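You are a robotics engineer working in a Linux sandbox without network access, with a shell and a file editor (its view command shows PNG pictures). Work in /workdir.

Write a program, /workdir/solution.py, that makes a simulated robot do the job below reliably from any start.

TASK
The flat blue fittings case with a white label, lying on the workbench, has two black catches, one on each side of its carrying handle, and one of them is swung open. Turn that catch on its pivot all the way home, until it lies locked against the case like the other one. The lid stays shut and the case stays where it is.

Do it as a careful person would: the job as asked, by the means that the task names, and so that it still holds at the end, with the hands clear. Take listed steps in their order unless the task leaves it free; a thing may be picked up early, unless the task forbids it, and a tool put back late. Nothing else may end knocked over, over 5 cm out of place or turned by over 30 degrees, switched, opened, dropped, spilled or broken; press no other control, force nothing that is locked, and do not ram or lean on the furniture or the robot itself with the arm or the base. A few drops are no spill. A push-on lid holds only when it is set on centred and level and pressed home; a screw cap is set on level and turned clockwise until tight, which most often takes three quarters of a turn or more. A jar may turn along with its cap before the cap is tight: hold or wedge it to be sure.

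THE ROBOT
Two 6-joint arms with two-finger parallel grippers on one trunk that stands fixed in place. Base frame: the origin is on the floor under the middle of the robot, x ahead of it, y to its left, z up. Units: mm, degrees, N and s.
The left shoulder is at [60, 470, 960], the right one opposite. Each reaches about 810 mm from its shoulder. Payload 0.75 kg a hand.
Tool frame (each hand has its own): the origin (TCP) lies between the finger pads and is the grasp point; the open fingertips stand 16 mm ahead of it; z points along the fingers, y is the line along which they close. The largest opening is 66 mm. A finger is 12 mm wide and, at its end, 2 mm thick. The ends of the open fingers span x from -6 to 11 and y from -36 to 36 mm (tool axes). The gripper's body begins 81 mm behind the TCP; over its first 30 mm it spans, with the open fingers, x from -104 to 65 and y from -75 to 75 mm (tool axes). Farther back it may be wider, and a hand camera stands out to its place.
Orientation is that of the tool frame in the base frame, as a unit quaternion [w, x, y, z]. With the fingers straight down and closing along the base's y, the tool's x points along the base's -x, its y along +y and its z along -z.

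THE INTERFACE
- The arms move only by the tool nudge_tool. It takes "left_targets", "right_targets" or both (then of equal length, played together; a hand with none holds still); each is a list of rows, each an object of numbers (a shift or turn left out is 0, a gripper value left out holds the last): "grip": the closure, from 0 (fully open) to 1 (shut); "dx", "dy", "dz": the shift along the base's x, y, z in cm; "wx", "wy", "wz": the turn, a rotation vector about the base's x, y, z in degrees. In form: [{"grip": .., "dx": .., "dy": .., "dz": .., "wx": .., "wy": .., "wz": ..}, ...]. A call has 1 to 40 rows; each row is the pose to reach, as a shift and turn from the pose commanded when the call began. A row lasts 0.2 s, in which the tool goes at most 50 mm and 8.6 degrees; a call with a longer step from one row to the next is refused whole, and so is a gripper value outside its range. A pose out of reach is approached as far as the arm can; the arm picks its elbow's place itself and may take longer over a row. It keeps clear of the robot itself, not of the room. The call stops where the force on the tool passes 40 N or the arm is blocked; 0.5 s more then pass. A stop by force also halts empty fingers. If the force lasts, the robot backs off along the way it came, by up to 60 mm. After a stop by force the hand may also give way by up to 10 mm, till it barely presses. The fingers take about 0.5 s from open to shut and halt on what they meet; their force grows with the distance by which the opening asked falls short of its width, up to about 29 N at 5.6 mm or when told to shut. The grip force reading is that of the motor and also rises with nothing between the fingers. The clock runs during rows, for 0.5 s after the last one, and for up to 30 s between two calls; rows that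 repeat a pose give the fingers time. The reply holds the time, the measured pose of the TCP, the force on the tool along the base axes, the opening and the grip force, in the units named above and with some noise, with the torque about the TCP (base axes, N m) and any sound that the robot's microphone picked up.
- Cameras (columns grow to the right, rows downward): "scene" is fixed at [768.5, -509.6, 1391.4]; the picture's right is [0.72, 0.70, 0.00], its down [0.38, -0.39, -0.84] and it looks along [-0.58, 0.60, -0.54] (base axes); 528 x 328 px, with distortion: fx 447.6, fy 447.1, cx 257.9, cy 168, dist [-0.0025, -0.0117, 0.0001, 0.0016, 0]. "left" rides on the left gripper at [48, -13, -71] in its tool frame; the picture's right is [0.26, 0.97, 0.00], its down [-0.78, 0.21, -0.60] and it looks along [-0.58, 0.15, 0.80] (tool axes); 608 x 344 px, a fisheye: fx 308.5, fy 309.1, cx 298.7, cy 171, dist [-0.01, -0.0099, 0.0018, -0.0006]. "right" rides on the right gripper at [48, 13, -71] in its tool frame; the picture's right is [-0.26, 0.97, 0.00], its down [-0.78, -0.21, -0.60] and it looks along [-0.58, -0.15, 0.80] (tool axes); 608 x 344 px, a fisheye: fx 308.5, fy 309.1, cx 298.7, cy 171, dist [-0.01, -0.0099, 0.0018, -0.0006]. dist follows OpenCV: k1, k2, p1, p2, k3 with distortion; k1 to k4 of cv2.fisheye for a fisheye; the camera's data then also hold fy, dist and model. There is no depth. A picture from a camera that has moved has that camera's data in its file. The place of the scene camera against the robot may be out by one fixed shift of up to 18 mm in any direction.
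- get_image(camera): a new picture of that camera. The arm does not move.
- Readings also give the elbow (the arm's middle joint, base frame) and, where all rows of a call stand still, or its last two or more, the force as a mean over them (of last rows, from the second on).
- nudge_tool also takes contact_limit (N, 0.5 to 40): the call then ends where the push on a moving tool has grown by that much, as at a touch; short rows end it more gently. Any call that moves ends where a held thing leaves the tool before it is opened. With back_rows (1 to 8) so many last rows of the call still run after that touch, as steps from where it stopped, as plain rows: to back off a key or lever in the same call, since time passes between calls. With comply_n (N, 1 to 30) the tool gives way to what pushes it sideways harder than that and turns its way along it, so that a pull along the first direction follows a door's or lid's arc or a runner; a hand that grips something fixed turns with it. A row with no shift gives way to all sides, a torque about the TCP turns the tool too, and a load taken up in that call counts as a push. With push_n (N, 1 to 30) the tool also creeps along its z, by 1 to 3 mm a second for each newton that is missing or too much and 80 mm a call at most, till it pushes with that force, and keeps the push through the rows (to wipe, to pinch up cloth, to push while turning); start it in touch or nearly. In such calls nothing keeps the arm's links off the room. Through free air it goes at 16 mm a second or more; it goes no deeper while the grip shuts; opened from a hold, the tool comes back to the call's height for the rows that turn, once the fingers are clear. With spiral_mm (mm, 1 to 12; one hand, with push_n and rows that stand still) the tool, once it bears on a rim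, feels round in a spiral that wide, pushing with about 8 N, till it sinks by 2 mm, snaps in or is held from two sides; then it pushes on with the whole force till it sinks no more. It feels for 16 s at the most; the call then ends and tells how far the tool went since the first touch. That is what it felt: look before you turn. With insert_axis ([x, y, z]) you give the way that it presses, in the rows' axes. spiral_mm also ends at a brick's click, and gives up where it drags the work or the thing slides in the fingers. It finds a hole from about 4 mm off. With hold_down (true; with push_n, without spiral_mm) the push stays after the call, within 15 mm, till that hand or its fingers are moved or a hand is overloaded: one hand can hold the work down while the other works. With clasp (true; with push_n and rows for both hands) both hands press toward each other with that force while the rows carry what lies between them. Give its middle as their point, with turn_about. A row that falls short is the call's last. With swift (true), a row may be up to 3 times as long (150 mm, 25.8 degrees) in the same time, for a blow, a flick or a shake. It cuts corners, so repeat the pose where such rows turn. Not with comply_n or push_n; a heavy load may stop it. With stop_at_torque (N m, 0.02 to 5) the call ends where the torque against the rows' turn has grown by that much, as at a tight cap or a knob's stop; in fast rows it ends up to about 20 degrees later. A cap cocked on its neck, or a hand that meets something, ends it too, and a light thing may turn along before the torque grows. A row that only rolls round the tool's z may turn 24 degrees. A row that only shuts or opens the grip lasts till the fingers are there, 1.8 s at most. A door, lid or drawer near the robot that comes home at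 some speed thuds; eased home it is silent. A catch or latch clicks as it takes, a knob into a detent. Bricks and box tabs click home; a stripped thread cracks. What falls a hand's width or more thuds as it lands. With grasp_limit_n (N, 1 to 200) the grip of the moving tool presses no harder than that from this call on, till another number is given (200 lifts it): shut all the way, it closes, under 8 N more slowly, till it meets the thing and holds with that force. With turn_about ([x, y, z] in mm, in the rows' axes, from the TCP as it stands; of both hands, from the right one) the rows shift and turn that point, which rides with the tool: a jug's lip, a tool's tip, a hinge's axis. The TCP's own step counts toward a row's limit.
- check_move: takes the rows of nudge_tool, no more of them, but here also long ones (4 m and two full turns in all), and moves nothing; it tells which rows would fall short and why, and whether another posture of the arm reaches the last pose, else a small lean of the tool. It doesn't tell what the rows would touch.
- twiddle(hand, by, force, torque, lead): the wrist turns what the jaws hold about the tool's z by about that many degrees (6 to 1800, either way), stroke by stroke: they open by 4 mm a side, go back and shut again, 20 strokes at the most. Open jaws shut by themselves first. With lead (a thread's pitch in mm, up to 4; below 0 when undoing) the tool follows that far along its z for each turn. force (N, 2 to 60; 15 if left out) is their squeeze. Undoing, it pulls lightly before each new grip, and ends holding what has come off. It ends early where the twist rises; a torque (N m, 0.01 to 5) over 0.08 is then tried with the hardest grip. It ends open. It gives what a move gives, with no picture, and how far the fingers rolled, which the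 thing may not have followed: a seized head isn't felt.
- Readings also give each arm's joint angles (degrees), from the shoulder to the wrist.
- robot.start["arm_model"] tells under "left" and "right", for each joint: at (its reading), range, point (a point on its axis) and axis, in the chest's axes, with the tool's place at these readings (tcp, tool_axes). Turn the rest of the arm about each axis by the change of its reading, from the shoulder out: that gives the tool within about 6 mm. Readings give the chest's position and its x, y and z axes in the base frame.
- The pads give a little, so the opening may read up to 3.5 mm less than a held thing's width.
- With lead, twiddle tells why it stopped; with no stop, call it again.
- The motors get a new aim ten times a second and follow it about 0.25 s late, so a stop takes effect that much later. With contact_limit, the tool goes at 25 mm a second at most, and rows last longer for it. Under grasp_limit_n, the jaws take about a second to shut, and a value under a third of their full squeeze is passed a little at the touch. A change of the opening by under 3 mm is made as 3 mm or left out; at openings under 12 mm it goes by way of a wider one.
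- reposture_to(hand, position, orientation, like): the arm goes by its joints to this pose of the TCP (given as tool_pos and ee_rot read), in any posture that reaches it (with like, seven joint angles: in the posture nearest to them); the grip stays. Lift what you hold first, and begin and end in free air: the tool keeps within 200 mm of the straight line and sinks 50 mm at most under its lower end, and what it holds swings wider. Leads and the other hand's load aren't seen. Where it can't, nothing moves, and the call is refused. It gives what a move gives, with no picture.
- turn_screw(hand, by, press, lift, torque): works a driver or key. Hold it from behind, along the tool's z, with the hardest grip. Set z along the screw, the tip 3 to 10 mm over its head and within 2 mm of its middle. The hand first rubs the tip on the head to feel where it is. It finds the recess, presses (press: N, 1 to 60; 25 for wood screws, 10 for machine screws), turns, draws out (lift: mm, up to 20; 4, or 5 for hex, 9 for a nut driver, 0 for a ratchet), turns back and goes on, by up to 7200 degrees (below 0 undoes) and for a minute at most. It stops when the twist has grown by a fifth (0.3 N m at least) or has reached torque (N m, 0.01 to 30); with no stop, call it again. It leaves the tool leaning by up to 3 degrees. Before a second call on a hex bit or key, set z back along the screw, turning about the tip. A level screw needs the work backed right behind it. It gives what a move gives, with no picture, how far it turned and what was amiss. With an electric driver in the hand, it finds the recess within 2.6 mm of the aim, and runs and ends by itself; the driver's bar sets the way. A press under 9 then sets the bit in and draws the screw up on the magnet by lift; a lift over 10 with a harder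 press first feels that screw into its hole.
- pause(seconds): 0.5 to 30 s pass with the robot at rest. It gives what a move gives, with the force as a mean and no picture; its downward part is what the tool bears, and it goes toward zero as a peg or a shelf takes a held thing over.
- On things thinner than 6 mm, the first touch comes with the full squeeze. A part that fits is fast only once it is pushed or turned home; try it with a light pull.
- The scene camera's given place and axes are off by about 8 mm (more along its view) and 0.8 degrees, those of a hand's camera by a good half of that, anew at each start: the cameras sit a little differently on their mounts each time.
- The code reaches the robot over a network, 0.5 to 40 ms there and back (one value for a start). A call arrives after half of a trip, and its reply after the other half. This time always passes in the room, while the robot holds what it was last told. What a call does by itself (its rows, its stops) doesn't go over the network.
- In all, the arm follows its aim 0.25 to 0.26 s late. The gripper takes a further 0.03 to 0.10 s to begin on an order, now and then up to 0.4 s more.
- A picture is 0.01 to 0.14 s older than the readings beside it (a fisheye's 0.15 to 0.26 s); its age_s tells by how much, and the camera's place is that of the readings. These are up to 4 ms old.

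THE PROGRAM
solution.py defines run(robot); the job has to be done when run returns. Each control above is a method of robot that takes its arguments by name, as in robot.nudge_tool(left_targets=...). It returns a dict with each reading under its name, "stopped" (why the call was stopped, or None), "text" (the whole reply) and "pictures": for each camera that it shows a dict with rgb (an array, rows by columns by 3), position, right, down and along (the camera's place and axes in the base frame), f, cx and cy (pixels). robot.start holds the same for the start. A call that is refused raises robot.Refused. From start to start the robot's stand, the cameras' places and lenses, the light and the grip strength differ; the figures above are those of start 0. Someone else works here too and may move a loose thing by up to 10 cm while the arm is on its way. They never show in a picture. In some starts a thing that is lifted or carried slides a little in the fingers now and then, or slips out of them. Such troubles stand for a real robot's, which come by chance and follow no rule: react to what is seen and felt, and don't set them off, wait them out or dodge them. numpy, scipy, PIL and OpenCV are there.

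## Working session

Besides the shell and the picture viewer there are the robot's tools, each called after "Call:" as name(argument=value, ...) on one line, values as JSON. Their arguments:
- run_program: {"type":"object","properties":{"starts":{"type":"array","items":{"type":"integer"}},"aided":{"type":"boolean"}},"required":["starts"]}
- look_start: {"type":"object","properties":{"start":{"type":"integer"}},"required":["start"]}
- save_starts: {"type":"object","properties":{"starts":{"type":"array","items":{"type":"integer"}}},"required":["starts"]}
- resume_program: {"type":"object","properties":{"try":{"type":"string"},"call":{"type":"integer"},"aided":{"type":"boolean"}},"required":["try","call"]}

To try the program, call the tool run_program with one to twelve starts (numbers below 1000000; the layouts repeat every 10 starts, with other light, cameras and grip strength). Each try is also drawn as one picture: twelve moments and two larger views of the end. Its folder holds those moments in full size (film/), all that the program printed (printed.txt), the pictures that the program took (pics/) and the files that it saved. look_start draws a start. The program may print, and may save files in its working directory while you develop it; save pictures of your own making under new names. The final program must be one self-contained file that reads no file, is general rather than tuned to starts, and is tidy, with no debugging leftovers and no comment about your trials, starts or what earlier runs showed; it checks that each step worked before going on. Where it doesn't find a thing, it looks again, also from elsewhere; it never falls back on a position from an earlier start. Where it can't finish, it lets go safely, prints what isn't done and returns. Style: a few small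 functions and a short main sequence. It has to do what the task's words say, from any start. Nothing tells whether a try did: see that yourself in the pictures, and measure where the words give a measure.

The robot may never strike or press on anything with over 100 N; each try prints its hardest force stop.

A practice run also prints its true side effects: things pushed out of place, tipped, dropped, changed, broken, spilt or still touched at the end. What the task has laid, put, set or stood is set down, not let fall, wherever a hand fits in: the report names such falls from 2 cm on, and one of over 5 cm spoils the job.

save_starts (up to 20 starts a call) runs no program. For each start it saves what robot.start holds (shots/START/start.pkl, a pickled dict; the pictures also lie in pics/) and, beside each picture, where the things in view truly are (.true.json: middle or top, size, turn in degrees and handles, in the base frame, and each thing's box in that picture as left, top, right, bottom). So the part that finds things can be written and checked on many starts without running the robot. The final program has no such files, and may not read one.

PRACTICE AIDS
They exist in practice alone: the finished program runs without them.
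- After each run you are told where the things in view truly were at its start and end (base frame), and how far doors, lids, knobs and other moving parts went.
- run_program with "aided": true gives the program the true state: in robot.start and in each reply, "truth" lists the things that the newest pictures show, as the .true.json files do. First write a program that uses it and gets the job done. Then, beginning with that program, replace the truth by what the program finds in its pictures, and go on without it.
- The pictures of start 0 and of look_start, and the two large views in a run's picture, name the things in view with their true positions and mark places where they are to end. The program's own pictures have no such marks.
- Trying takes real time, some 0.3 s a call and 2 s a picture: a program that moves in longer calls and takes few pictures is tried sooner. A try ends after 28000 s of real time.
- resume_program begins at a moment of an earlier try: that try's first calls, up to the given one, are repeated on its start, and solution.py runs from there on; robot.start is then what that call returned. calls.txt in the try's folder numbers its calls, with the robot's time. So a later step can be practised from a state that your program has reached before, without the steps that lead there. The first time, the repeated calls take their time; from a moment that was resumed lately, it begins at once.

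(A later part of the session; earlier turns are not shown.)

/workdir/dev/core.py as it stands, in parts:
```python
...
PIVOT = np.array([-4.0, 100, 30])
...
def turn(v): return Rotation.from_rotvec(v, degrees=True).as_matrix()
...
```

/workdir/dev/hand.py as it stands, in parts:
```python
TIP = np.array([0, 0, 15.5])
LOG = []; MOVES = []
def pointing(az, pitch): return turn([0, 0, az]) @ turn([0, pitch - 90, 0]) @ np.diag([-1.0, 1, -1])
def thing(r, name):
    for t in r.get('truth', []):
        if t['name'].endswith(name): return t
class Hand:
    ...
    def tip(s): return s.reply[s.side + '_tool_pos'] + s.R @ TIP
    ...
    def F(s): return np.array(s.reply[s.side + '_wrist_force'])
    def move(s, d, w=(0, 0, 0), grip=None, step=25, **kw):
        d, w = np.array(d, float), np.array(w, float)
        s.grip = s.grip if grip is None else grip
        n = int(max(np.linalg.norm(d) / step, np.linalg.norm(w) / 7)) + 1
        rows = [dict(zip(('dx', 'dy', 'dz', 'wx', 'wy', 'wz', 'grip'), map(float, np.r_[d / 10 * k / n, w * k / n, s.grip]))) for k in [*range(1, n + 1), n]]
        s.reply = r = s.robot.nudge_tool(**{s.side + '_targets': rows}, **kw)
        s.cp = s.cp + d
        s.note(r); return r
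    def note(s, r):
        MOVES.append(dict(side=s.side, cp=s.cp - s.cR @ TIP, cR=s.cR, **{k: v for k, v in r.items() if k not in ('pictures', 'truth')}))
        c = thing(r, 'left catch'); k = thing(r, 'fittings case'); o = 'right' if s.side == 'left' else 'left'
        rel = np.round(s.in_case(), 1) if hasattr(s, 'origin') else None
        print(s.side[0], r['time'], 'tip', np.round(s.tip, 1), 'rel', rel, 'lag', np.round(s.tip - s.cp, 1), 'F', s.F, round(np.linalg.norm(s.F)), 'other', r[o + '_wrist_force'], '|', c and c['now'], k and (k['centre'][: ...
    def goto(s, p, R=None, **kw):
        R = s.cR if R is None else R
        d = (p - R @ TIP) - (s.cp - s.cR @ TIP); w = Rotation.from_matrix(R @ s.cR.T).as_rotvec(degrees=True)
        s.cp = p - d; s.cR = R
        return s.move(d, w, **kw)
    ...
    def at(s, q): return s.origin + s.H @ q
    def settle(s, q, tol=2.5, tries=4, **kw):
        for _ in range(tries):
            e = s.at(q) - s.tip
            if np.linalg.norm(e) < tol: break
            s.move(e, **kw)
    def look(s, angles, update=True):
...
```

Call:
run_program(starts=[4], aided=true)

```text
start 4: the program ran to its end; ended at 31 s after 31 calls; force stops 1, the hardest at 40 N; side effects: none; picture: runs/008_start4/film.png
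truly, at the start (base frame, mm): copper fittings case left catch middle [571.0, -50.0, 890.0], turned to 70.0 degrees (shut 0.0, open 70.0); copper fittings case right catch middle [588.0, -250.0, 913.0], turned to 0.0 degrees (shut 0.0, open 70.0); copper fittings case lid middle [708.0, -150.0, 923.0], turned to -0.0 degrees (shut 0.0, open 110.0); fittings case middle [687.0, -150.0, 887.0], turned -90.0 degrees; second clamp jaw middle [691.0, -387.0, 871.0], turned to -0.0 degrees (shut 0.0, open 36.0); aluminium foot block middle [650.0, 180.0, 870.0], turned -87.0 degrees; spring clamp middle [699.0, -416.0, 870.0], turned 2.0 degrees
truly, at the end (base frame, mm): copper fittings case left catch middle [581.0, -43.0, 890.0], turned to 70.0 degrees (shut 0.0, open 70.0); copper fittings case lid middle [717.0, -145.0, 923.0], turned to -0.0 degrees (shut 0.0, open 110.0); fittings case middle [696.0, -145.0, 887.0], turned -91.0 degrees; copper fittings case right catch middle [595.0, -243.0, 913.0], turned to 0.0 degrees (shut 0.0, open 70.0); spring clamp middle [873.0, -20.0, 870.0], turned -85.0 degrees; aluminium foot block middle [650.0, 180.0, 870.0], turned -87.0 degrees; first clamp jaw middle [902.0, -11.0, 871.0], turned to -0.0 degrees (shut 0.0, open 36.0); second clamp jaw middle [691.0, -387.0, 871.0], turned to -0.0 degrees (shut 0.0, open 36.0); spring clamp middle [699.0, -416.0, 870.0], turned 2.0 degrees; vacuum pump switch middle [1000.0, -145.0, 954.0], turned to -0.0 degrees (shut 0.0, open 44.0); pillar drill switch middle [840.0, 220.0, 1174.0], turned to -0.0 degrees (shut 0.0, open 44.0); foam backer rod offcut middle [895.0, -370.0, 878.0]; third clamp jaw middle [703.0, -480.0, 871.0], turned to -0.0 degrees (shut 0.0, open 36.0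); drill chuck middle [910.0, 220.0, 1034.0], turned to 0.0 degrees (shut 0.0, open 360.0); feed lever middle [925.0, 121.0, 1259.0], turned to -0.0 degrees (shut 0.0, open 100.0); drill quill middle [910.0, 220.0, 1094.0], slid to -0.0 (shut 0.0, open 50.0)
truly, parts that move: copper fittings case left catch turns from 0 (shut) to 70 (open) degrees: 70 at the start, 70 to 70 on the way, 70 at the end; copper fittings case right catch turns from 0 (shut) to 70 (open) degrees: 0 at the start, 0 to 0 on the way, 0 at the end; copper fittings case lid turns from 0 (shut) to 110 (open) degrees: -0 at the start, -0 to -0 on the way, -0 at the end; second clamp jaw turns from 0 (shut) to 36 (open) degrees: -0 at the start, -0 to -0 on the way, -0 at the end; third clamp jaw turns from 0 (shut) to 36 (open) degrees: -0 at the start, -0 to -0 on the way, -0 at the end; first clamp jaw turns from 0 (shut) to 36 (open) degrees: -0 at the start, -0 to -0 on the way, -0 at the end; vacuum pump switch turns from 0 (shut) to 44 (open) degrees: -0 at the start, -0 to -0 on the way, -0 at the end; drill chuck turns from 0 (shut) to 360 (open) degrees: 0 at the start, 0 to 0 on the way, 0 at the end
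ip [643.1 -92.4 938.9] rel [46.1 51.5 78.2] lag [14.2 10.2 80.2] F [-10.5  -5.4  -3.6] 12 other [0.7, -1.2, 1.6] | 70.0 ([696.0, -145.0], -91.0) stopped in row 2 (right hand): the force on the tool passed its limit at 40 N (the readings are from after the stop); the commanded pose is now the measured one {}
r 19.3 tip [643.  -92.5 938.9] rel [46.  51.5 78.2] lag [15.8 11.2 80.3] F [15.7 10.9  4.9] 20 other [-0.3, -0.6, 0.5] | 70.0 ([696.0, -145.0], -91.0)  {}
r 20.2 tip [641.6 -93.3 938.9] rel [44.6 50.8 78.2] lag [16.  11.5 80.3] F [20.4 15.3  4.5] 26 other [-0.5, -1.4, 1.2] | 70.0 ([696.0, -145.0], -91.0)  {}
r 21.2 tip [640.3 -94.2 939.1] rel [43.3 49.9 78.4] lag [16.4 11.7 80.4] F [20.  13.9  4.5] 25 other [1.0, -0.2, 1.0] | 70.0 ([696.0, -145.0], -91.0)  {}
r 22.1 tip [640.7 -94.  939.1] rel [43.6 50.1 78.4] lag [16.8 11.9 88.5] F [19.7 13.4  7.6] 25 other [1.1, -0.2, 0.0] | 70.0 ([696.0, -145.0], -91.0)  {}
r 23.0 tip [641.1 -93.4 939.1] rel [44.  50.6 78.4] lag [17.2 12.5 96.4] F [14.2 10.3  9.6] 20 other [0.3, -1.2, -0.2] | 70.0 ([696.0, -145.0], -91.0)  {}
r 24.0 tip [642.6 -92.7 939. ] rel [45.5 51.3 78.3] lag [ 18.7  13.2 104.4] F [16.7 12.1 12.4] 24 other [0.3, -1.2, -0.1] | 70.0 ([696.0, -145.0], -91.0)  {}
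r 24.9 tip [639.7 -94.7 939.1] rel [42.6 49.4 78.4] lag [15.8 11.2 88.4] F [-5.3 -3.3  2.2] 7 other [0.4, -1.2, -0.4] | 70.0 ([696.0, -145.0], -91.0)  {}
r 25.8 tip [636.8 -96.7 939.1] rel [39.7 47.4 78.4] lag [12.9  9.1 72.5] F [-13.4  -8.1  -5.4] 17 other [0.7, -0.2, -0.1] | 70.0 ([696.0, -145.0], -91.0)  {}
r 26.8 tip [636.6 -96.8 945.3] rel [39.5 47.3 84.6] lag [12.7  9.  62.7] F [-6.  -4.8 -7.9] 11 other [1.2, -0.7, 0.3] | 70.0 ([696.0, -145.0], -91.0)  {}
r 27.7 tip [637.3 -96.4 956.2] rel [40.2 47.8 95.5] lag [13.4  9.5 57.5] F [-2.  -1.8 -9.3] 10 other [-0.3, 0.1, 0.3] | 70.0 ([696.0, -145.0], -91.0)  {}
r 28.6 tip [637.7 -96.1 972.2] rel [ 40.6  48.1 111.5] lag [13.8  9.8 57.6] F [-2.9 -1.3 -8.5] 9 other [0.8, 0.0, -0.2] | 70.0 ([696.0, -145.0], -91.0)  {}
r 29.6 tip [638.6 -95.5 988.9] rel [ 41.5  48.6 128.2] lag [14.7 10.4 58.3] F [ -2.4  -2.5 -10. ] 11 other [0.9, -0.8, 0.0] | 70.0 ([696.0, -145.0], -91.0)  {}
r 30.5 tip [ 639.6  -94.6 1008. ] rel [ 42.5  49.4 147.3] lag [15.7 11.2 61.3] F [-5.5 -3.5 -9.2] 11 other [-0.5, -0.5, 0.1] | 70.0 ([696.0, -145.0], -91.0)  {}
r 31.4 tip [ 639.9  -94.  1031.9] rel [ 42.9  50.1 171.2] lag [16.  11.9 69.3] F [-11.2  -7.1  -9.3] 16 other [0.2, -0.2, 0.4] | 70.0 ([696.0, -145.0], -91.0)  {}
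```

```bash
cd /workdir; cat runs/008_start4/printed.txt | cut -c1-200 | head -24
```

```text
r 2.1 tip [ 510.  -199.4 1028.6] rel [-90.  -49.4 168.6] lag [-0.   0.6 -1.4] F [6.8 5.8 5.4] 10 other [0.9, -2.4, 2.8] | 70.0 ([687.0, -150.0], -90.0)  {}
mount [ 47.1  11.6 -75.5] 0.7472733197392142
  LOOK right 376 427 tip in case [-90.1 -51.5 167.9] diff to expected [-0.1 -2.1 -0.7] origin [ 598.5 -145.3  860.7] rot [-0.4 -1.   1.7]
r 5.3 tip [ 624.1 -107.4  954.8] rel [26.7 37.2 94.1] lag [-3.3 -2.9 -5.9] F [-21.8 -16.   -5. ] 27 other [2.0, -2.1, 3.0] | 70.0 ([687.0, -150.0], -90.0)  {}
r 6.2 tip [ 626.9 -105.4  948. ] rel [29.6 39.  87.3] lag [-3.7 -3.9 -6.6] F [-22.4 -15.9  -3.5] 28 other [1.3, -1.4, 1.7] | 70.0 ([687.0, -150.0], -90.0)  {}
r 7.1 tip [ 628.8 -104.5  944.9] rel [31.5 39.9 84.2] lag [-1.8 -3.  -1.8] F [-4.3 -3.4  3.2] 6 other [0.3, -2.2, 0.9] | 70.0 ([687.0, -150.0], -90.0)  {}
r 8.1 tip [ 628.9 -103.4  939.5] rel [31.5 41.  78.8] lag [-1.8 -1.8  0.9] F [5.4 3.2 6.8] 9 other [1.7, -0.6, 1.1] | 70.0 ([687.0, -150.0], -90.0)  {}
r 9.0 tip [ 630.7 -101.9  937.9] rel [33.4 42.5 77.2] lag [ 0.1 -0.3  7.3] F [ 6.   3.6 10.8] 13 other [0.4, -1.7, 1.8] | 70.0 ([688.0, -150.0], -90.0)  {}
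r 9.9 tip [ 631.9 -101.1  937.6] rel [34.6 43.2 76.9] lag [ 1.2  0.4 15. ] F [12.6  9.  15.8] 22 other [1.2, -0.7, 1.8] | 70.0 ([689.0, -149.0], -90.0)  {}
r 10.9 tip [ 633.  -100.5  937.5] rel [35.7 43.8 76.8] lag [ 2.3  1.  22.9] F [ 7.5  5.4 18.2] 20 other [0.5, -1.8, 0.2] | 70.0 ([690.0, -149.0], -90.0)  {}
r 11.8 tip [633.9 -99.7 937.7] rel [36.7 44.6 77. ] lag [ 3.3  1.8 31. ] F [ 9.8  6.3 21.8] 25 other [0.0, -0.9, 0.3] | 70.0 ([691.0, -148.0], -90.0)  {}
r 12.8 tip [634.9 -99.1 937.9] rel [37.7 45.1 77.2] lag [ 4.3  2.4 39.3] F [ 8.6  6.  23.3] 26 other [0.6, -1.5, 0.6] | 70.0 ([692.0, -147.0], -91.0)  {}
r 13.7 tip [636.4 -97.8 937.9] rel [39.2 46.4 77.2] lag [ 5.8  3.7 47.3] F [ 7.9  6.8 28.5] 30 other [0.6, -1.3, 1.2] | 70.0 ([693.0, -146.0], -91.0)  {}
r 14.6 tip [637.8 -96.8 937.9] rel [40.7 47.3 77.1] lag [ 7.2  4.7 55.2] F [ 9.8  6.9 30.7] 33 other [0.7, -0.6, 0.3] | 70.0 ([695.0, -146.0], -91.0)  {}
r 15.6 tip [640.  -95.3 937.9] rel [42.9 48.8 77.2] lag [ 9.3  6.2 63.2] F [10.7  7.6 30.1] 33 other [1.2, 0.0, 0.7] | 70.0 ([696.0, -145.0], -91.0)  {}
r 16.5 tip [641.3 -94.3 938.1] rel [44.2 49.7 77.4] lag [10.6  7.2 71.4] F [ 4.7  3.6 30.8] 31 other [0.3, -0.1, 0.7] | 70.0 ([696.0, -145.0], -91.0)  {}
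r 17.4 tip [642.8 -93.2 938.2] rel [45.8 50.8 77.5] lag [12.2  8.3 79.5] F [11.3  7.4 35.2] 38 other [0.4, -0.5, 0.5] | 70.0 ([696.0, -145.0], -91.0)  {}
r 18.4 tip [643.1 -92.4 938.9] rel [46.1 51.5 78.2] lag [14.2 10.2 80.2] F [-10.5  -5.4  -3.6] 12 other [0.7, -1.2, 1.6] | 70.0 ([696.0, -145.0], -91.0) stopped in row 2 (right hand): the force on the
r 19.3 tip [643.  -92.5 938.9] rel [46.  51.5 78.2] lag [15.8 11.2 80.3] F [15.7 10.9  4.9] 20 other [-0.3, -0.6, 0.5] | 70.0 ([696.0, -145.0], -91.0)  {}
r 20.2 tip [641.6 -93.3 938.9] rel [44.6 50.8 78.2] lag [16.  11.5 80.3] F [20.4 15.3  4.5] 26 other [-0.5, -1.4, 1.2] | 70.0 ([696.0, -145.0], -91.0)  {}
r 21.2 tip [640.3 -94.2 939.1] rel [43.3 49.9 78.4] lag [16.4 11.7 80.4] F [20.  13.9  4.5] 25 other [1.0, -0.2, 1.0] | 70.0 ([696.0, -145.0], -91.0)  {}
r 22.1 tip [640.7 -94.  939.1] rel [43.6 50.1 78.4] lag [16.8 11.9 88.5] F [19.7 13.4  7.6] 25 other [1.1, -0.2, 0.0] | 70.0 ([696.0, -145.0], -91.0)  {}
r 23.0 tip [641.1 -93.4 939.1] rel [44.  50.6 78.4] lag [17.2 12.5 96.4] F [14.2 10.3  9.6] 20 other [0.3, -1.2, -0.2] | 70.0 ([696.0, -145.0], -91.0)  {}
r 24.0 tip [642.6 -92.7 939. ] rel [45.5 51.3 78.3] lag [ 18.7  13.2 104.4] F [16.7 12.1 12.4] 24 other [0.3, -1.2, -0.1] | 70.0 ([696.0, -145.0], -91.0)  {}
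```

```bash
cd /workdir; cat > dev/arm.py <<'E'
import pickle, numpy as np
from scipy.spatial.transform import Rotation as Ro
J6=[0,1,3,4,5,6]
def fk(m,q):
    "q in degrees (7); returns tcp, R, jacobian (6x6, m and rad)"
    R=np.eye(3); t=np.zeros(3); ax=[];pt=[]
    for i in J6:
        a=R@np.array(m['axis'][i]); p=R@np.array(m['point'][i])+t
        ax.append(a);pt.append(p)
        Q=Ro.from_rotvec(a/np.linalg.norm(a)*(q[i]-m['at'][i]),degrees=True).as_matrix()
        R=Q@R; t=Q@(t-p)+p
    tcp=R@np.array(m['tcp'])+t; T=R@np.array(m['tool_axes']).T
    J=np.array([np.r_[np.cross(a,tcp-p)/1000,a] for a,p in zip(ax,pt)]).T
    return tcp+[0,0,960],T,J
def ik(m,q,p,R):
    q=np.array(q,float)
    for _ in range(30):
        p0,R0,J=fk(m,q)
        e=np.r_[(p-p0)/1000,Ro.from_matrix(R@R0.T).as_rotvec()]
        q[J6]+=np.degrees(np.clip(np.linalg.solve(J.T@J+1e-6*np.eye(6),J.T@e),-.2,.2))
    return q
if __name__=='__main__':
    import sys
    np.set_printoptions(precision=2,suppress=True,linewidth=200)
    M=pickle.load(open(sys.argv[1]+'/moves.pkl','rb')); am=pickle.load(open('shots/%s/start.pkl'%sys.argv[1].split('start')[1],'rb'))['arm_model']
    for r in M:
        s=r['side']; m=am[s]; q=np.array(r[s+'_joint angles'])
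        p,R,J=fk(m,q)
        pm=np.array(r[s+'_tool_pos']); Rm=Ro.from_quat(np.roll(r[s+'_ee_rot'],-1)).as_matrix()
        qm=ik(m,q,pm,Rm); qc=ik(m,q,r['cp'],r['cR'])
        tau=-J.T@np.r_[r[s+'_wrist_force'],r[s+'_ft_torque']]
        print(s[0],r['time'],'fkerr',(p-pm).round(1),'q',qm[J6],'dq',(qc-qm)[J6],'tau',tau)
E
python3 dev/arm.py runs/008_start4
```

```text
r 2.1 fkerr [0.1 0.3 0.7] q [32.89  6.8  93.92 -7.04 40.43 11.32] dq [ 0.2  -0.35  0.5  -1.09 -0.68  1.11] tau [-0.67  1.6   3.67 -0.01  1.6   0.  ]
r 5.3 fkerr [ 0.2 -0.1 -0. ] q [34.48 39.4  57.02 -7.74 44.57 12.73] dq [ 0.32  0.85 -2.5  -0.99  1.46  0.85] tau [ 1.03 -2.7  -6.75 -0.03 -4.4  -0.  ]
r 6.2 fkerr [ 0.1 -0.2  0.2] q [34.49 40.7  55.84 -7.78 44.73 12.78] dq [ 0.36  0.88 -2.58 -1.01  1.24  0.89] tau [ 0.78 -2.25 -6.59 -0.13 -4.64 -0.02]
r 7.1 fkerr [-0.2 -0.  -0.8] q [34.47 41.09 55.93 -7.95 43.88 13.03] dq [ 0.37  0.71 -1.52 -1.05  0.74  0.94] tau [ 0.39  1.65 -0.15  0.02 -0.92 -0.03]
r 8.1 fkerr [-0.1  0.1 -0.1] q [34.58 41.29 56.7  -8.27 42.7  13.29] dq [ 0.27  0.77 -1.23 -0.94  0.61  0.97] tau [ 0.21  4.11  3.62  0.14  1.33 -0.02]
r 9.0 fkerr [ 0.  -0.1 -0.3] q [34.59 41.52 56.89 -8.41 41.62 13.43] dq [ 0.26  0.84 -0.43 -1.03  0.41  1.14] tau [ 0.21  6.79  5.46  0.24  1.92 -0.02]
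r 9.9 fkerr [ 0.2 -0.3  0.1] q [34.65 41.27 57.89 -9.02 39.9  14.15] dq [ 0.2   1.43 -0.51 -0.66  0.88  0.74] tau [-0.4  10.21  9.26  0.28  3.83 -0.03]
r 10.9 fkerr [-0.2 -0.1 -0.5] q [34.59 41.16 58.44 -8.97 38.76 14.13] dq [ 0.26  1.92 -0.2  -0.96  0.81  1.09] tau [-0.24 11.78  9.1   0.27  3.23 -0.05]
r 11.8 fkerr [-0.1 -0.3 -0.3] q [34.58 40.99 59.11 -9.14 37.47 14.43] dq [ 0.27  2.52 -0.09 -1.05  0.92  1.12] tau [ 0.14 14.24 11.15  0.41  4.05 -0.08]
r 12.8 fkerr [ 0.2  0.1 -0.4] q [34.62 40.85 59.71 -9.69 36.28 14.96] dq [ 0.23  3.11  0.03 -0.77  0.95  0.94] tau [-0.14 15.3  11.64  0.39  4.14 -0.07]
r 13.7 fkerr [ 0.  -0.1 -0.8] q [34.62 40.82 60.25 -9.93 34.84 15.19] dq [ 0.22  3.64  0.15 -0.82  1.25  1.06] tau [-0.82 18.83 13.89  0.4   4.86 -0.07]
r 14.6 fkerr [ 0.2 -0.2 -0.6] q [ 34.66  40.85  60.6  -10.43  33.73  15.85] dq [ 0.19  4.13  0.4  -0.62  1.27  0.77] tau [-0.21 20.39 15.22  0.52  5.41 -0.08]
r 15.6 fkerr [-0.2 -0.1 -0.2] q [ 34.59  40.92  61.04 -10.47  32.09  15.78] dq [ 0.26  4.61  0.51 -0.88  1.82  1.21] tau [-0.32 20.19 15.39  0.51  5.67 -0.07]
r 16.5 fkerr [-0.2 -0.1 -0.2] q [ 34.6   40.98  61.23 -10.78  31.19  16.17] dq [ 0.24  5.14  0.8  -0.9   1.67  1.22] tau [-0.22 20.66 14.32  0.5   4.82 -0.07]
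r 17.4 fkerr [-0.1  0.1 -0.1] q [ 34.58  40.98  61.76 -11.08  29.7   16.42] dq [ 0.27  5.76  0.71 -0.94  2.13  1.37] tau [ 0.08 23.8  17.82  0.69  6.49 -0.06]
r 18.4 fkerr [ 0.2 -0.2  0.5] q [ 34.59  40.92  61.94 -11.08  29.14  16.47] dq [ 0.27  5.37  1.39 -1.09  2.28  1.5 ] tau [-0.9  -2.18 -3.51 -0.2  -1.62  0.05]
r 19.3 fkerr [ 0.1 -0.3  0.2] q [ 34.62  40.96  61.8  -11.17  29.4   16.52] dq [ 0.25  4.89  2.38 -1.15  1.63  1.62] tau [-0.3   3.22  5.62  0.1   2.91 -0.08]
r 20.2 fkerr [ 0.3 -0.3  0.6] q [ 34.63  40.58  62.49 -11.3   29.1   16.67] dq [ 0.24  4.83  2.53 -1.17  1.54  1.65] tau [-1.08  2.91  6.65  0.07  3.64 -0.03]
r 21.2 fkerr [ 0.2 -0.2 -0. ] q [ 34.63  40.17  63.26 -11.43  28.65  16.71] dq [ 0.25  4.81  2.58 -1.19  1.61  1.8 ] tau [-0.42  2.9   6.47  0.16  3.47 -0.02]
r 22.1 fkerr [-0.1 -0.3 -0.6] q [ 34.62  39.9   64.2  -11.97  27.15  17.17] dq [ 0.26  5.74  2.   -1.06  2.11  1.8 ] tau [-0.26  5.05  7.81  0.2   3.83 -0.05]
r 23.0 fkerr [ 0.3 -0.4 -0.1] q [ 34.65  39.8   64.78 -12.52  26.05  17.81] dq [ 0.23  6.54  1.74 -0.93  2.23  1.63] tau [-0.53  6.33  7.42  0.17  3.29 -0.04]
r 24.0 fkerr [0.  0.  0.6] q [ 34.57  39.85  65.15 -12.73  24.77  17.99] dq [ 0.31  7.2   1.63 -1.16  2.55  1.96] tau [-0.62  8.3   9.32  0.26  4.09 -0.02]
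r 24.9 fkerr [-0.  -0.2 -0. ] q [ 34.58  39.52  65.06 -12.04  26.4   17.42] dq [ 0.3   6.13  1.14 -0.99  2.86  1.55] tau [-0.17  1.94  0.21  0.07  0.04  0.06]
r 25.8 fkerr [ 0.2 -0.2 -0.2] q [ 34.63  39.5   64.03 -11.3   29.34  16.76] dq [ 0.25  4.83  1.4  -0.94  1.95  1.3 ] tau [-0.37 -3.44 -5.19 -0.22 -2.48  0.01]
r 26.8 fkerr [ 0.2 -0.4 -0.3] q [ 34.66  39.5   62.36 -10.64  31.83  15.95] dq [ 0.22  3.64  2.08 -0.89  1.59  1.27] tau [ 0.43 -4.98 -4.59 -0.02 -1.79  0.08]
r 27.7 fkerr [ 0.3 -0.3  0.2] q [34.6  39.38 60.28 -9.62 34.31 14.79] dq [ 0.28  2.7   2.96 -1.28  1.34  1.65] tau [ 0.19 -5.9  -4.22 -0.05 -1.32  0.09]
r 28.6 fkerr [ 0.3 -0.3 -0.2] q [34.63 39.   57.79 -9.08 37.28 14.07] dq [ 0.25  2.14  4.02 -1.24  0.69  1.65] tau [-0.38 -5.26 -3.86 -0.18 -1.19  0.03]
r 29.6 fkerr [-0.2  0.3  0.3] q [34.64 38.88 54.81 -8.58 40.35 13.49] dq [ 0.24  1.46  5.33 -1.21  0.05  1.55] tau [ 0.48 -6.23 -4.55 -0.07 -1.49  0.02]
r 30.5 fkerr [-0.4  0.5 -0.3] q [34.63 38.85 51.35 -7.93 43.52 12.56] dq [ 0.25  0.85  6.85 -1.38 -0.57  1.83] tau [-0.09 -5.46 -4.57 -0.12 -1.8   0.05]
r 31.4 fkerr [-0.1  0.5  0.2] q [34.65 38.85 47.08 -7.43 47.2  11.92] dq [ 0.22  0.37  8.91 -1.44 -1.58  1.86] tau [-0.13 -4.79 -5.21 -0.17 -2.71  0.02]
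```

```bash
cd /workdir; cat > dev/idf.py <<'E'
import sys; sys.path.insert(0,'dev')
from arm import *
from scipy.optimize import least_squares
np.set_printoptions(precision=2,suppress=True,linewidth=200)
run=sys.argv[1]
M=pickle.load(open(run+'/moves.pkl','rb')); am=pickle.load(open('shots/%s/start.pkl'%run.split('start')[1],'rb'))['arm_model']
D=[]
for r in M:
    if r['stopped']: break
    s=r['side']; m=am[s]; q=np.array(r[s+'_joint angles'])
    p,R,J=fk(m,q)
    pm=np.array(r[s+'_tool_pos']); Rm=Ro.from_quat(np.roll(r[s+'_ee_rot'],-1)).as_matrix()
    qm=ik(m,q,pm,Rm); qc=ik(m,q,r['cp'],r['cR'])
    D.append((J,np.radians((qc-qm)[J6]),np.array(r[s+'_wrist_force']),np.array(r[s+'_ft_torque']),R))
    print(r['time'],r[s+'_wrist_force'],r[s+'_ft_torque'])
def H(name,J,tau,R):
    if name=='full': return -np.linalg.solve(J.T,tau)[:3]
    if name=='pinv': return -np.linalg.pinv(J[:3].T)@tau
    if name=='three': return -np.linalg.solve(J[:3,:3].T,tau[:3])
for name in ('full','pinv','three'):
    f=lambda x: np.concatenate([H(name,J,x[:6]*dq+x[6:],R)-F for J,dq,F,T,R in D[1:]]+[1e-3*(x[:6]-[43,265,227,10,37,10]),.1*x[6:]])
    b=least_squares(f,np.r_[43,265,227,10,37,10,np.zeros(6)])
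    print(name,b.x,np.sqrt(np.mean(b.fun**2)))
E
python3 dev/idf.py runs/008_start4
```

```text
2.1 [6.8, 5.8, 5.4] [-0.29, 0.36, -0.08]
5.3 [-21.8, -16.0, -5.0] [0.24, -0.35, 0.05]
6.2 [-22.4, -15.9, -3.5] [0.09, -0.02, 0.03]
7.1 [-4.3, -3.4, 3.2] [-0.2, 0.42, -0.04]
8.1 [5.4, 3.2, 6.8] [-0.22, 0.43, -0.04]
9.0 [6.0, 3.6, 10.8] [-0.25, 0.44, -0.05]
9.9 [12.6, 9.0, 15.8] [-0.28, 0.46, -0.08]
10.9 [7.5, 5.4, 18.2] [-0.24, 0.48, -0.07]
11.8 [9.8, 6.3, 21.8] [-0.24, 0.49, -0.11]
12.8 [8.6, 6.0, 23.3] [-0.23, 0.46, -0.1]
13.7 [7.9, 6.8, 28.5] [-0.27, 0.46, -0.13]
14.6 [9.8, 6.9, 30.7] [-0.23, 0.48, -0.1]
15.6 [10.7, 7.6, 30.1] [-0.15, 0.37, -0.06]
16.5 [4.7, 3.6, 30.8] [-0.16, 0.33, -0.09]
17.4 [11.3, 7.4, 35.2] [-0.19, 0.32, -0.12]
full [ 980.96  124.41  161.31 -118.15 -109.11 -105.52  -15.23   -4.94   -1.57    0.5    -4.35   10.85] 2.7320113527741747
pinv [ 975.12  225.7   545.66 1287.78  279.36   10.82   -1.71    9.01   -5.51   10.17   21.87    0.  ] 2.944795770943408
three [419.97 155.22 259.    10.    37.    10.    -1.97   4.9   10.47   0.     0.     0.  ] 4.69013032455944
```

```bash
cd /workdir; cat >> dev/hand.py <<'E'
    def linkage(s, q):
        m = s.robot.start['arm_model'][s.side]; R, t, joints = np.eye(3), np.zeros(3), []
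        for axis, point, by in zip(m['axis'], m['point'], q - m['at']):
            axis, point = R @ axis, R @ point + t; joints.append((axis, point))
            Q = turn(axis * by); R, t = Q @ R, Q @ (t - point) + point
        tcp = R @ m['tcp'] + t
        return tcp, R, np.array([np.cross(a, tcp + 15 * s.R[:, 2] - p) / 1000 for a, p in joints])
    def load(s, f, still=2):
        "adds f to the force that the tool puts on what it touches"
        q = np.array(s.reply[s.side + '_joint angles'])
        step = np.degrees(s.linkage(q)[2] @ f / STIFF)
        if not hasattr(s, 'qc'): s.qc = q
        (p0, R0, _), (p1, R1, _) = s.linkage(s.qc), s.linkage(s.qc + step); s.qc = s.qc + step
        R = R1 @ R0.T @ s.cR
        return s.goto(s.cp - s.cR @ TIP + p1 - p0 + R @ TIP, R, step=12, still=still)
    def radial(s):
        r = (s.tip - s.robot.start['arm_model'][s.side]['point'][0]) * [1, 1, 0]; return r / np.linalg.norm(r)
STIFF = np.array([95, 200, 1, 230, 25, 70, 15.])
E
python3 - <<'E'
s=open('/workdir/dev/hand.py').read()
s=s.replace("grip=None, step=25, **kw)","grip=None, step=25, still=1, **kw)").replace("[*range(1, n + 1), n]","[*range(1, n + 1)] + [n] * still")
s=s.replace("""'other', r[o + '_wrist_force'],""","""'rtz', np.round([s.F @ s.radial(), np.cross(s.radial(), s.F)[2], s.F[2]], 1), 'other', r[o + '_wrist_force'],""")
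s=s.replace("""'tip', np.round(s.tip, 1), 'rel'""","""'rel'""").replace("""'F', s.F, round""","""'F', round""")
open('/workdir/dev/hand.py','w').write(s)
E
cat > dev/ex6.py <<'E'
def run(robot):
    np.set_printoptions(suppress=True)
    a=Hand(robot,'left'); h=Hand(robot,'right')
    h.origin=np.array(thing(robot.start,'left catch')['pivot'])-PIVOT; h.H=np.eye(3)
    ang={1:70,-1:0}
    h.goto(h.at([-90,-50,170]),pointing(25,50)); h.look(ang)
    h.goto(h.at([30,40,100]),grip=1); h.settle([30,40,88])
    for i in range(12):
        r=h.move([0,0,-5])
        if h.tip[2]-h.cp[2]>3: break
    for i in range(8):
        e=h.F-(8*h.radial()+[0,0,30])
        h.load(e*min(.8,6/np.linalg.norm(e)))
    a.origin,a.H=h.origin,h.H; a.reply=h.reply
    P=PIVOT
    a.goto(a.at(P+[-110,50,70]),pointing(-30,25)); a.look(ang)
    a.goto(a.at(P+[-75,20,10])); a.look(ang)
    a.goto(a.at(P+[-70,15,-8]),grip=1); a.settle(P+[-70,15,-8]);
    a.settle(P+[-36,0,-9],step=8); a.look(ang,False)
    for q in ([-34,0,4],[-28,0,18],[-20,0,30]):
        a.settle(P+q,tol=4,step=6)
    a.settle(P+[-35,0,48]); a.look({1:5,-1:0})
    a.settle(P+[-24,0,37],tries=6,tol=1.5)
    a.settle(P+[-16,0,37],tries=3,tol=1.5)
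    F0=-16*a.radial()+[0,0,6]
    for f in (4,7,10,12,14,16,18,20,21,22,23,24):
        e=a.F-(F0-a.H@[f,0,0]-0)
        r=a.load(e*min(.8,6/np.linalg.norm(e)))
        if r['stopped'] or 'click' in r['text']: print(r['text']); break
    a.look({1:0,-1:0},False)
    pickle.dump(MOVES,open('moves.pkl','wb'))
    pickle.dump(LOG,open('log.pkl','wb'))
E
cat dev/core.py dev/hand.py dev/ex6.py > solution.py
```

```text
(no output)
```

Call:
run_program(starts=[4], aided=true)

```text
start 4: the program ran to its end; ended at 69 s after 59 calls; force stops 1, the hardest at 40 N; side effects: case copper lid is still touched; picture: runs/009_start4/film.png
truly, at the start (base frame, mm): copper fittings case left catch middle [571.0, -50.0, 890.0], turned to 70.0 degrees (shut 0.0, open 70.0); copper fittings case right catch middle [588.0, -250.0, 913.0], turned to 0.0 degrees (shut 0.0, open 70.0); copper fittings case lid middle [708.0, -150.0, 923.0], turned to -0.0 degrees (shut 0.0, open 110.0); fittings case middle [687.0, -150.0, 887.0], turned -90.0 degrees; second clamp jaw middle [691.0, -387.0, 871.0], turned to -0.0 degrees (shut 0.0, open 36.0); aluminium foot block middle [650.0, 180.0, 870.0], turned -87.0 degrees; spring clamp middle [699.0, -416.0, 870.0], turned 2.0 degrees
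truly, at the end (base frame, mm): copper fittings case left catch middle [599.0, -58.0, 912.0], turned to 5.5 degrees (shut 0.0, open 70.0); copper fittings case lid middle [707.0, -174.0, 923.0], turned to -0.0 degrees (shut 0.0, open 110.0); aluminium foot block middle [650.0, 180.0, 870.0], turned -87.0 degrees; fittings case middle [687.0, -171.0, 887.0], turned -98.0 degrees; aluminium foot block middle [650.0, 300.0, 870.0], turned -89.0 degrees; spring clamp middle [873.0, -20.0, 870.0], turned -85.0 degrees; first clamp jaw middle [902.0, -11.0, 871.0], turned to -0.0 degrees (shut 0.0, open 36.0); drill chuck middle [910.0, 220.0, 1034.0], turned to 0.0 degrees (shut 0.0, open 360.0); second clamp jaw middle [691.0, -387.0, 871.0], turned to -0.0 degrees (shut 0.0, open 36.0); spring clamp middle [788.0, 365.0, 870.0], turned -2.0 degrees; spring clamp middle [699.0, -416.0, 870.0], turned 2.0 degrees; sixth clamp jaw middle [782.0, 394.0, 871.0], turned to -0.0 degrees (shut 0.0, open 36.0); foam backer rod offcut middle [895.0, -370.0, 878.0]; third clamp jaw middle [703.0, -480.0, 871.0], turned to -0.0 degrees (shut 0.0, open 36.0); vacuum pump switch middle [1000.0, -145.0, 954.0], turned to -0.0 degrees (shut 0.0, open 44.0); oily rag middle [848.0, 430.0, 861.0], its own corners [[814.0, 340.0, 861.0], [814.0, 342.0, 863.0], [819.0, 519.0, 863.0], [816.0, 519.0, 861.0]], 52% lying open
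truly, parts that move: copper fittings case left catch turns from 0 (shut) to 70 (open) degrees: 70 at the start, 4.3 to 70 on the way, 5.5 at the end; copper fittings case right catch turns from 0 (shut) to 70 (open) degrees: 0 at the start, 0 to 0 on the way, 0 at the end; copper fittings case lid turns from 0 (shut) to 110 (open) degrees: -0 at the start, -0 to -0 on the way, -0 at the end; second clamp jaw turns from 0 (shut) to 36 (open) degrees: -0 at the start, -0 to -0 on the way, -0 at the end; third clamp jaw turns from 0 (shut) to 36 (open) degrees: -0 at the start, -0 to -0 on the way, -0 at the end; first clamp jaw turns from 0 (shut) to 36 (open) degrees: -0 at the start, -0 to -0 on the way, -0 at the end; vacuum pump switch turns from 0 (shut) to 44 (open) degrees: -0 at the start, -0 to -0 on the way, -0 at the end; drill chuck turns from 0 (shut) to 360 (open) degrees: 0 at the start, 0 to 0 on the way, 0 at the end
.0)  {}
l 49.1 rel [-26.   99.1  73.5] lag [-1.8 -0.2  1.3] F 6 rtz [ 2.3 -1.   5. ] other [1.7, 1.5, 20.8] | 5.5 ([684.0, -153.0], -89.0)  {}
l 50.1 rel [-27.  100.9  67.2] lag [-0.8  0.7  1.6] F 5 rtz [ 3.1 -0.5  4.2] other [2.2, 1.9, 21.1] | 5.5 ([684.0, -153.0], -89.0)  {}
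l 51.0 rel [-22.5 102.8  60.7] lag [-3.5  3.4 -4.7] F 19 rtz [-18.2   0.9   4.4] other [0.0, 1.5, 20.9] | 5.5 ([684.0, -153.0], -89.0)  {}
l 52.0 rel [-20.8  97.9  66.3] lag [-4.2  1.2 -5.4] F 20 rtz [-19.1   1.8   6. ] other [1.8, 1.9, 21.2] | 5.5 ([684.0, -153.0], -89.0)  {}
l 52.9 rel [-20.5  98.2  66.1] lag [-4.6 -0.6 -6.3] F 9 rtz [-8.8  0.5  3.2] other [1.7, 1.2, 20.5] | 5.4 ([684.0, -153.0], -89.0)  {}
l 54.0 rel [-19.8  98.6  65.6] lag [-11.5  -8.1  -4.1] F 9 rtz [-6.  -4.3  5. ] other [2.5, 2.0, 20.9] | 5.0 ([684.0, -153.0], -89.0)  {}
l 55.1 rel [-19.4  98.6  64.4] lag [-12.9  -8.1  -7.5] F 20 rtz [-18.   -2.2   7.2] other [2.5, 1.8, 19.6] | 4.9 ([684.0, -153.0], -89.0)  {}
l 56.7 rel [-17.9  98.7  64.9] lag [-28.6 -25.7 -12.4] F 25 rtz [-22.2 -10.1   5.3] other [4.5, 2.5, 20.2] | 4.3 ([684.0, -153.0], -90.0)  {}
l 57.8 rel [-17.6  98.7  64.8] lag [-24.3 -20.9 -11.4] F 27 rtz [-25.3  -7.    5. ] other [4.8, 2.8, 19.3] | 4.4 ([685.0, -154.0], -90.0)  {}
l 59.2 rel [ 16.5 131.5  65.9] lag [-2.6  1.1 -7. ] F 9 rtz [-8.4  1.4  3.7] other [4.2, -2.1, 18.1] | 5.5 ([688.0, -168.0], -96.0)  {}
l 60.5 rel [ 20.7 135.7  65.7] lag [-10.7  -8.3  -7.6] F 16 rtz [-15.4  -1.1   4.7] other [5.3, -0.7, 19.3] | 5.5 ([688.0, -168.0], -96.0)  {}
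l 61.8 rel [ 43.9 161.3  66.5] lag [-2.7  2.1 -7.7] F 13 rtz [-11.9   3.1   5.2] other [8.2, 0.3, 22.0] | 5.5 ([687.0, -172.0], -98.0)  {}
l 63.2 rel [ 57.6 176.9  67.8] lag [-3.1  1.6 -8.2] F 13 rtz [-12.7   1.9   3.3] other [9.0, 0.5, 21.4] | 5.5 ([687.0, -172.0], -98.0)  {}
l 64.5 rel [ 69.1 191.   68.7] lag [-4.   0.5 -7.3] F 13 rtz [-11.7   1.8   4.2] other [9.0, 0.3, 21.6] | 5.5 ([687.0, -172.0], -98.0)  {}
l 65.8 rel [ 80.1 204.8  69.3] lag [-4.1  0.4 -7.9] F 18 rtz [-17.3   2.    3. ] other [7.7, 0.7, 20.8] | 5.5 ([687.0, -171.0], -98.0)  {}
l 67.2 rel [ 93.7 221.4  71.8] lag [-2.9 -0.2 -4.6] F 20 rtz [-19.6   2.3   5.4] other [7.3, 0.1, 20.9] | 5.5 ([687.0, -171.0], -98.0)  {}
l 68.5 rel [106.8 239.9  73. ] lag [-2.6 -0.1 -5.1] F 4 rtz [-0.9 -0.   3.9] other [8.2, 0.3, 20.8] | 5.5 ([687.0, -171.0], -98.0)  {}
  LOOK left 76 162 tip in case [150.7 240.   72.4] diff to expected [43.8  0.1 -0.5] origin [ 570.  -139.9  857.3] rot [-8.5 -1.9  4.3]
```

```bash
cd /workdir; cat runs/009*/printed.txt | cut -c1-220
```

```text
r 2.2 rel [-89.8 -48.8 166.6] lag [ 0.2  1.2 -3.4] F 12 rtz [10.4  1.7  5. ] other [0.8, -2.3, 2.7] | 70.0 ([687.0, -150.0], -90.0)  {}
mount [ 47.1  11.6 -75.5] 0.7458656202923083
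  LOOK right 375 428 tip in case [-89.8 -50.9 166. ] diff to expected [ 0.  -2.1 -0.6] origin [ 598.5 -145.3  860.6] rot [-0.4 -1.   1.7]
r 5.3 rel [26.6 36.9 94.2] lag [-3.3 -3.2 -5.8] F 27 rtz [-26.8  -1.7  -5. ] other [2.0, -2.1, 3.0] | 70.0 ([687.0, -150.0], -90.0)  {}
r 6.2 rel [29.5 38.9 87.7] lag [-3.8 -4.3 -6.1] F 25 rtz [-24.6  -1.1  -2.4] other [1.3, -1.4, 1.7] | 70.0 ([687.0, -150.0], -90.0)  {}
r 7.2 rel [30.4 39.4 85. ] lag [-2.9 -3.8 -3.8] F 14 rtz [-13.7  -0.7   0.9] other [0.3, -2.3, 0.9] | 70.0 ([687.0, -150.0], -90.0)  {}
r 8.1 rel [32.  41.4 84.4] lag [-1.4 -1.7  0.6] F 9 rtz [ 5.5 -0.3  6.8] other [1.7, -0.6, 1.1] | 70.0 ([687.0, -150.0], -90.0)  {}
r 9.1 rel [31.7 41.6 79.2] lag [-1.7 -1.5  0.4] F 9 rtz [ 6.5 -0.3  6.5] other [0.4, -1.7, 1.8] | 70.0 ([687.0, -150.0], -90.0)  {}
r 10.0 rel [32.9 42.3 77. ] lag [-0.5 -0.8  3.2] F 17 rtz [13.   0.6 10.2] other [1.2, -0.7, 1.8] | 70.0 ([688.0, -150.0], -90.0)  {}
r 11.3 rel [33.1 42.3 76.9] lag [ 3.8  0.4 21.6] F 17 rtz [ 9.1 -0.4 14.5] other [0.5, -1.7, 0.1] | 70.0 ([688.0, -150.0], -90.0)  {}
r 12.7 rel [33.1 42.2 76.8] lag [ 7.9  3.6 41.2] F 19 rtz [ 6.3 -0.6 18.4] other [-0.1, -0.8, 0.2] | 70.0 ([688.0, -150.0], -90.0)  {}
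r 13.9 rel [31.9 43.2 77.3] lag [11.7  9.6 61.8] F 2 rtz [-1.7 -0.1  0. ] other [0.6, -1.5, 0.5] | 70.0 ([688.0, -151.0], -90.0) stopped in row 4 (right hand): the force on the tool passed its limit at 40 N (the readings
r 15.2 rel [31.1 42.2 77. ] lag [17.5 12.6 81.1] F 25 rtz [22.9  1.4  9.7] other [-0.7, -1.6, 1.0] | 70.0 ([687.0, -151.0], -90.0)  {}
r 16.6 rel [29.9 41.2 77. ] lag [20.5 11.8 94. ] F 23 rtz [19.6 -0.2 12.7] other [0.5, 0.3, 1.2] | 70.0 ([686.0, -152.0], -90.0)  {}
r 17.9 rel [28.3 40.6 76.8] lag [ 22.3  13.4 107.2] F 34 rtz [27.   1.2 21. ] other [1.3, -0.7, 0.2] | 70.0 ([684.0, -152.0], -89.0)  {}
r 19.0 rel [28.4 40.6 76.6] lag [ 23.2  11.4 111.4] F 29 rtz [17.3 -1.2 23.3] other [0.3, -1.5, 0.7] | 70.0 ([684.0, -153.0], -89.0)  {}
r 20.1 rel [28.4 40.6 76.6] lag [ 22.5  14.7 119. ] F 23 rtz [ 4.5  0.7 22.2] other [1.2, -0.8, 0.2] | 70.0 ([684.0, -153.0], -89.0)  {}
l 23.1 rel [-115.   150.1  104.9] lag [-1.   0.1  4.9] F 4 rtz [-0.2 -1.9  3.8] other [2.6, 2.5, 21.7] | 70.0 ([684.0, -153.0], -89.0)  {}
mount [ 45.4  -9.3 -65.7] 0.7867838166382956
  LOOK left 246 347 tip in case [-127.   138.5  110.2] diff to expected [-12.  -11.6   5.3] origin [ 614.8 -128.5  855.3] rot [-2.7  3.3  3.8]
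l 25.7 rel [-82.3 122.6  38.3] lag [-3.4  2.4 -1.7] F 18 rtz [-17.    0.1   5. ] other [2.6, 1.8, 20.5] | 70.0 ([684.0, -153.0], -89.0)  {}
mount [ 45.4  -9.3 -65.7] 0.7750183485114674
  LOOK left 363 403 tip in case [-82.9 124.4  38.1] diff to expected [-0.6  1.8 -0.2] origin [ 617.8 -128.5  855.5] rot [-3.   3.1  4.9]
l 27.8 rel [-76.8 117.8  20.2] lag [-3.   2.6 -1.8] F 17 rtz [-15.4   0.6   6.5] other [3.1, 1.6, 21.5] | 70.0 ([684.0, -153.0], -89.0)  {}
l 28.8 rel [-74.1 114.9  22.4] lag [-3.1  2.5 -1.4] F 18 rtz [-17.1   0.1   4.3] other [3.5, 1.9, 20.6] | 70.0 ([684.0, -153.0], -89.0)  {}
l 30.5 rel [-40.9 100.4  17. ] lag [-4.1  2.8 -5.4] F 19 rtz [-18.5  -0.8   6. ] other [2.7, 1.8, 21.5] | 69.4 ([684.0, -153.0], -89.0)  {}
l 31.4 rel [-40.8 100.   17.2] lag [-4.8  2.8 -9.2] F 19 rtz [-17.9   0.    5. ] other [3.7, 1.2, 20.4] | 68.6 ([684.0, -153.0], -89.0)  {}
l 32.4 rel [-40.1  99.3  18.3] lag [ -4.9   2.  -11.9] F 18 rtz [-17.   -0.1   4.6] other [3.3, 1.3, 20.7] | 66.8 ([684.0, -153.0], -89.0)  {}
l 33.3 rel [-40.1  99.1  18.3] lag [ -4.9   1.2 -14.7] F 3 rtz [-1.9 -2.2  0.3] other [2.2, 1.9, 21.0] | 66.6 ([684.0, -153.0], -89.0)  {}
  LOOK left 237 288 tip in case [-38.8 102.4  17.7] diff to expected [ 1.3  3.3 -0.6] origin [ 615.4 -132.5  856.1] rot [-3.3  2.7  4. ]
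l 34.8 rel [-38.  103.9  14.7] lag [ -5.2   5.  -33.9] F 9 rtz [ 2.5 -1.6 -8.1] other [1.9, 1.9, 21.6] | 69.8 ([684.0, -153.0], -89.0)  {}
l 36.4 rel [-35.6 100.8  29.3] lag [ -2.8   6.  -38.6] F 9 rtz [ 2.1  0.8 -9. ] other [2.2, 0.9, 20.3] | 50.9 ([684.0, -153.0], -89.0)  {}
l 37.3 rel [-38.3  98.3  37. ] lag [ -2.9   4.3 -35.6] F 11 rtz [ 6.2  0.4 -9. ] other [1.3, 1.1, 21.1] | 43.3 ([684.0, -153.0], -89.0)  {}
l 38.7 rel [-35.7  97.8  46. ] lag [ -6.4   1.8 -37.6] F 8 rtz [ 0.1  0.1 -8.2] other [2.0, 1.1, 20.9] | 33.5 ([684.0, -153.0], -89.0)  {}
l 39.6 rel [-31.9 100.6  49.3] lag [ -6.4   2.4 -36.3] F 9 rtz [ 2.5 -0.9 -8.2] other [2.4, 0.6, 20.5] | 25.8 ([684.0, -153.0], -89.0)  {}
l 40.9 rel [-25.   95.6  68.2] lag [ -7.   -2.1 -28.1] F 10 rtz [-8.8 -0.5 -4.6] other [3.3, 1.6, 19.4] | 5.2 ([684.0, -153.0], -89.0)  {}
l 42.1 rel [-24.6  97.2  65.6] lag [ -7.3  -4.9 -22.5] F 17 rtz [15.3 -5.1 -4.1] other [2.6, 1.2, 20.7] | 5.2 ([684.0, -153.0], -89.0)  {}
l 43.2 rel [-23.8  99.5  62. ] lag [ -7.   -5.4 -20.5] F 15 rtz [14.  -5.1 -3.4] other [2.4, 1.4, 20.1] | 5.2 ([684.0, -153.0], -89.0)  {}
l 44.1 rel [-31.3 105.1  69.6] lag [  0.2   0.3 -29. ] F 22 rtz [19.5 -1.3 -9. ] other [2.0, 0.7, 20.6] | 5.5 ([684.0, -153.0], -89.0)  {}
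l 45.1 rel [-39.8 100.8  73.6] lag [ -0.7   1.1 -33.4] F 14 rtz [11.6 -0.4 -8.4] other [1.8, 1.9, 20.4] | 5.5 ([684.0, -153.0], -89.0)  {}
l 46.0 rel [-40.3 100.9  75.3] lag [ -2.    1.9 -36.1] F 8 rtz [ 0.6  1.  -8.4] other [2.4, 0.3, 20.6] | 5.5 ([684.0, -153.0], -89.0)  {}
l 47.0 rel [-39.1  99.2  81.3] lag [ -2.    1.1 -32.8] F 7 rtz [-0.5  1.1 -7.1] other [1.1, 1.8, 21.4] | 5.5 ([684.0, -153.0], -89.0)  {}
  LOOK left 330 439 tip in case [-34.4 105.5  79.9] diff to expected [ 4.7  6.3 -1.3] origin [ 611.9 -135.9  856.8] rot [-3.3  3.8  3.9]
l 48.0 rel [-29.8  99.6  94.7] lag [-3.8  0.6 -5.2] F 18 rtz [-17.2   1.2   4.3] other [2.5, 0.3, 19.7] | 5.5 ([684.0, -153.0], -89.0)  {}
l 49.1 rel [-26.   99.1  73.5] lag [-1.8 -0.2  1.3] F 6 rtz [ 2.3 -1.   5. ] other [1.7, 1.5, 20.8] | 5.5 ([684.0, -153.0], -89.0)  {}
l 50.1 rel [-27.  100.9  67.2] lag [-0.8  0.7  1.6] F 5 rtz [ 3.1 -0.5  4.2] other [2.2, 1.9, 21.1] | 5.5 ([684.0, -153.0], -89.0)  {}
l 51.0 rel [-22.5 102.8  60.7] lag [-3.5  3.4 -4.7] F 19 rtz [-18.2   0.9   4.4] other [0.0, 1.5, 20.9] | 5.5 ([684.0, -153.0], -89.0)  {}
l 52.0 rel [-20.8  97.9  66.3] lag [-4.2  1.2 -5.4] F 20 rtz [-19.1   1.8   6. ] other [1.8, 1.9, 21.2] | 5.5 ([684.0, -153.0], -89.0)  {}
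l 52.9 rel [-20.5  98.2  66.1] lag [-4.6 -0.6 -6.3] F 9 rtz [-8.8  0.5  3.2] other [1.7, 1.2, 20.5] | 5.4 ([684.0, -153.0], -89.0)  {}
l 54.0 rel [-19.8  98.6  65.6] lag [-11.5  -8.1  -4.1] F 9 rtz [-6.  -4.3  5. ] other [2.5, 2.0, 20.9] | 5.0 ([684.0, -153.0], -89.0)  {}
l 55.1 rel [-19.4  98.6  64.4] lag [-12.9  -8.1  -7.5] F 20 rtz [-18.   -2.2   7.2] other [2.5, 1.8, 19.6] | 4.9 ([684.0, -153.0], -89.0)  {}
l 56.7 rel [-17.9  98.7  64.9] lag [-28.6 -25.7 -12.4] F 25 rtz [-22.2 -10.1   5.3] other [4.5, 2.5, 20.2] | 4.3 ([684.0, -153.0], -90.0)  {}
l 57.8 rel [-17.6  98.7  64.8] lag [-24.3 -20.9 -11.4] F 27 rtz [-25.3  -7.    5. ] other [4.8, 2.8, 19.3] | 4.4 ([685.0, -154.0], -90.0)  {}
l 59.2 rel [ 16.5 131.5  65.9] lag [-2.6  1.1 -7. ] F 9 rtz [-8.4  1.4  3.7] other [4.2, -2.1, 18.1] | 5.5 ([688.0, -168.0], -96.0)  {}
l 60.5 rel [ 20.7 135.7  65.7] lag [-10.7  -8.3  -7.6] F 16 rtz [-15.4  -1.1   4.7] other [5.3, -0.7, 19.3] | 5.5 ([688.0, -168.0], -96.0)  {}
l 61.8 rel [ 43.9 161.3  66.5] lag [-2.7  2.1 -7.7] F 13 rtz [-11.9   3.1   5.2] other [8.2, 0.3, 22.0] | 5.5 ([687.0, -172.0], -98.0)  {}
l 63.2 rel [ 57.6 176.9  67.8] lag [-3.1  1.6 -8.2] F 13 rtz [-12.7   1.9   3.3] other [9.0, 0.5, 21.4] | 5.5 ([687.0, -172.0], -98.0)  {}
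l 64.5 rel [ 69.1 191.   68.7] lag [-4.   0.5 -7.3] F 13 rtz [-11.7   1.8   4.2] other [9.0, 0.3, 21.6] | 5.5 ([687.0, -172.0], -98.0)  {}
l 65.8 rel [ 80.1 204.8  69.3] lag [-4.1  0.4 -7.9] F 18 rtz [-17.3   2.    3. ] other [7.7, 0.7, 20.8] | 5.5 ([687.0, -171.0], -98.0)  {}
l 67.2 rel [ 93.7 221.4  71.8] lag [-2.9 -0.2 -4.6] F 20 rtz [-19.6   2.3   5.4] other [7.3, 0.1, 20.9] | 5.5 ([687.0, -171.0], -98.0)  {}
l 68.5 rel [106.8 239.9  73. ] lag [-2.6 -0.1 -5.1] F 4 rtz [-0.9 -0.   3.9] other [8.2, 0.3, 20.8] | 5.5 ([687.0, -171.0], -98.0)  {}
  LOOK left 76 162 tip in case [150.7 240.   72.4] diff to expected [43.8  0.1 -0.5] origin [ 570.  -139.9  857.3] rot [-8.5 -1.9  4.3]
```

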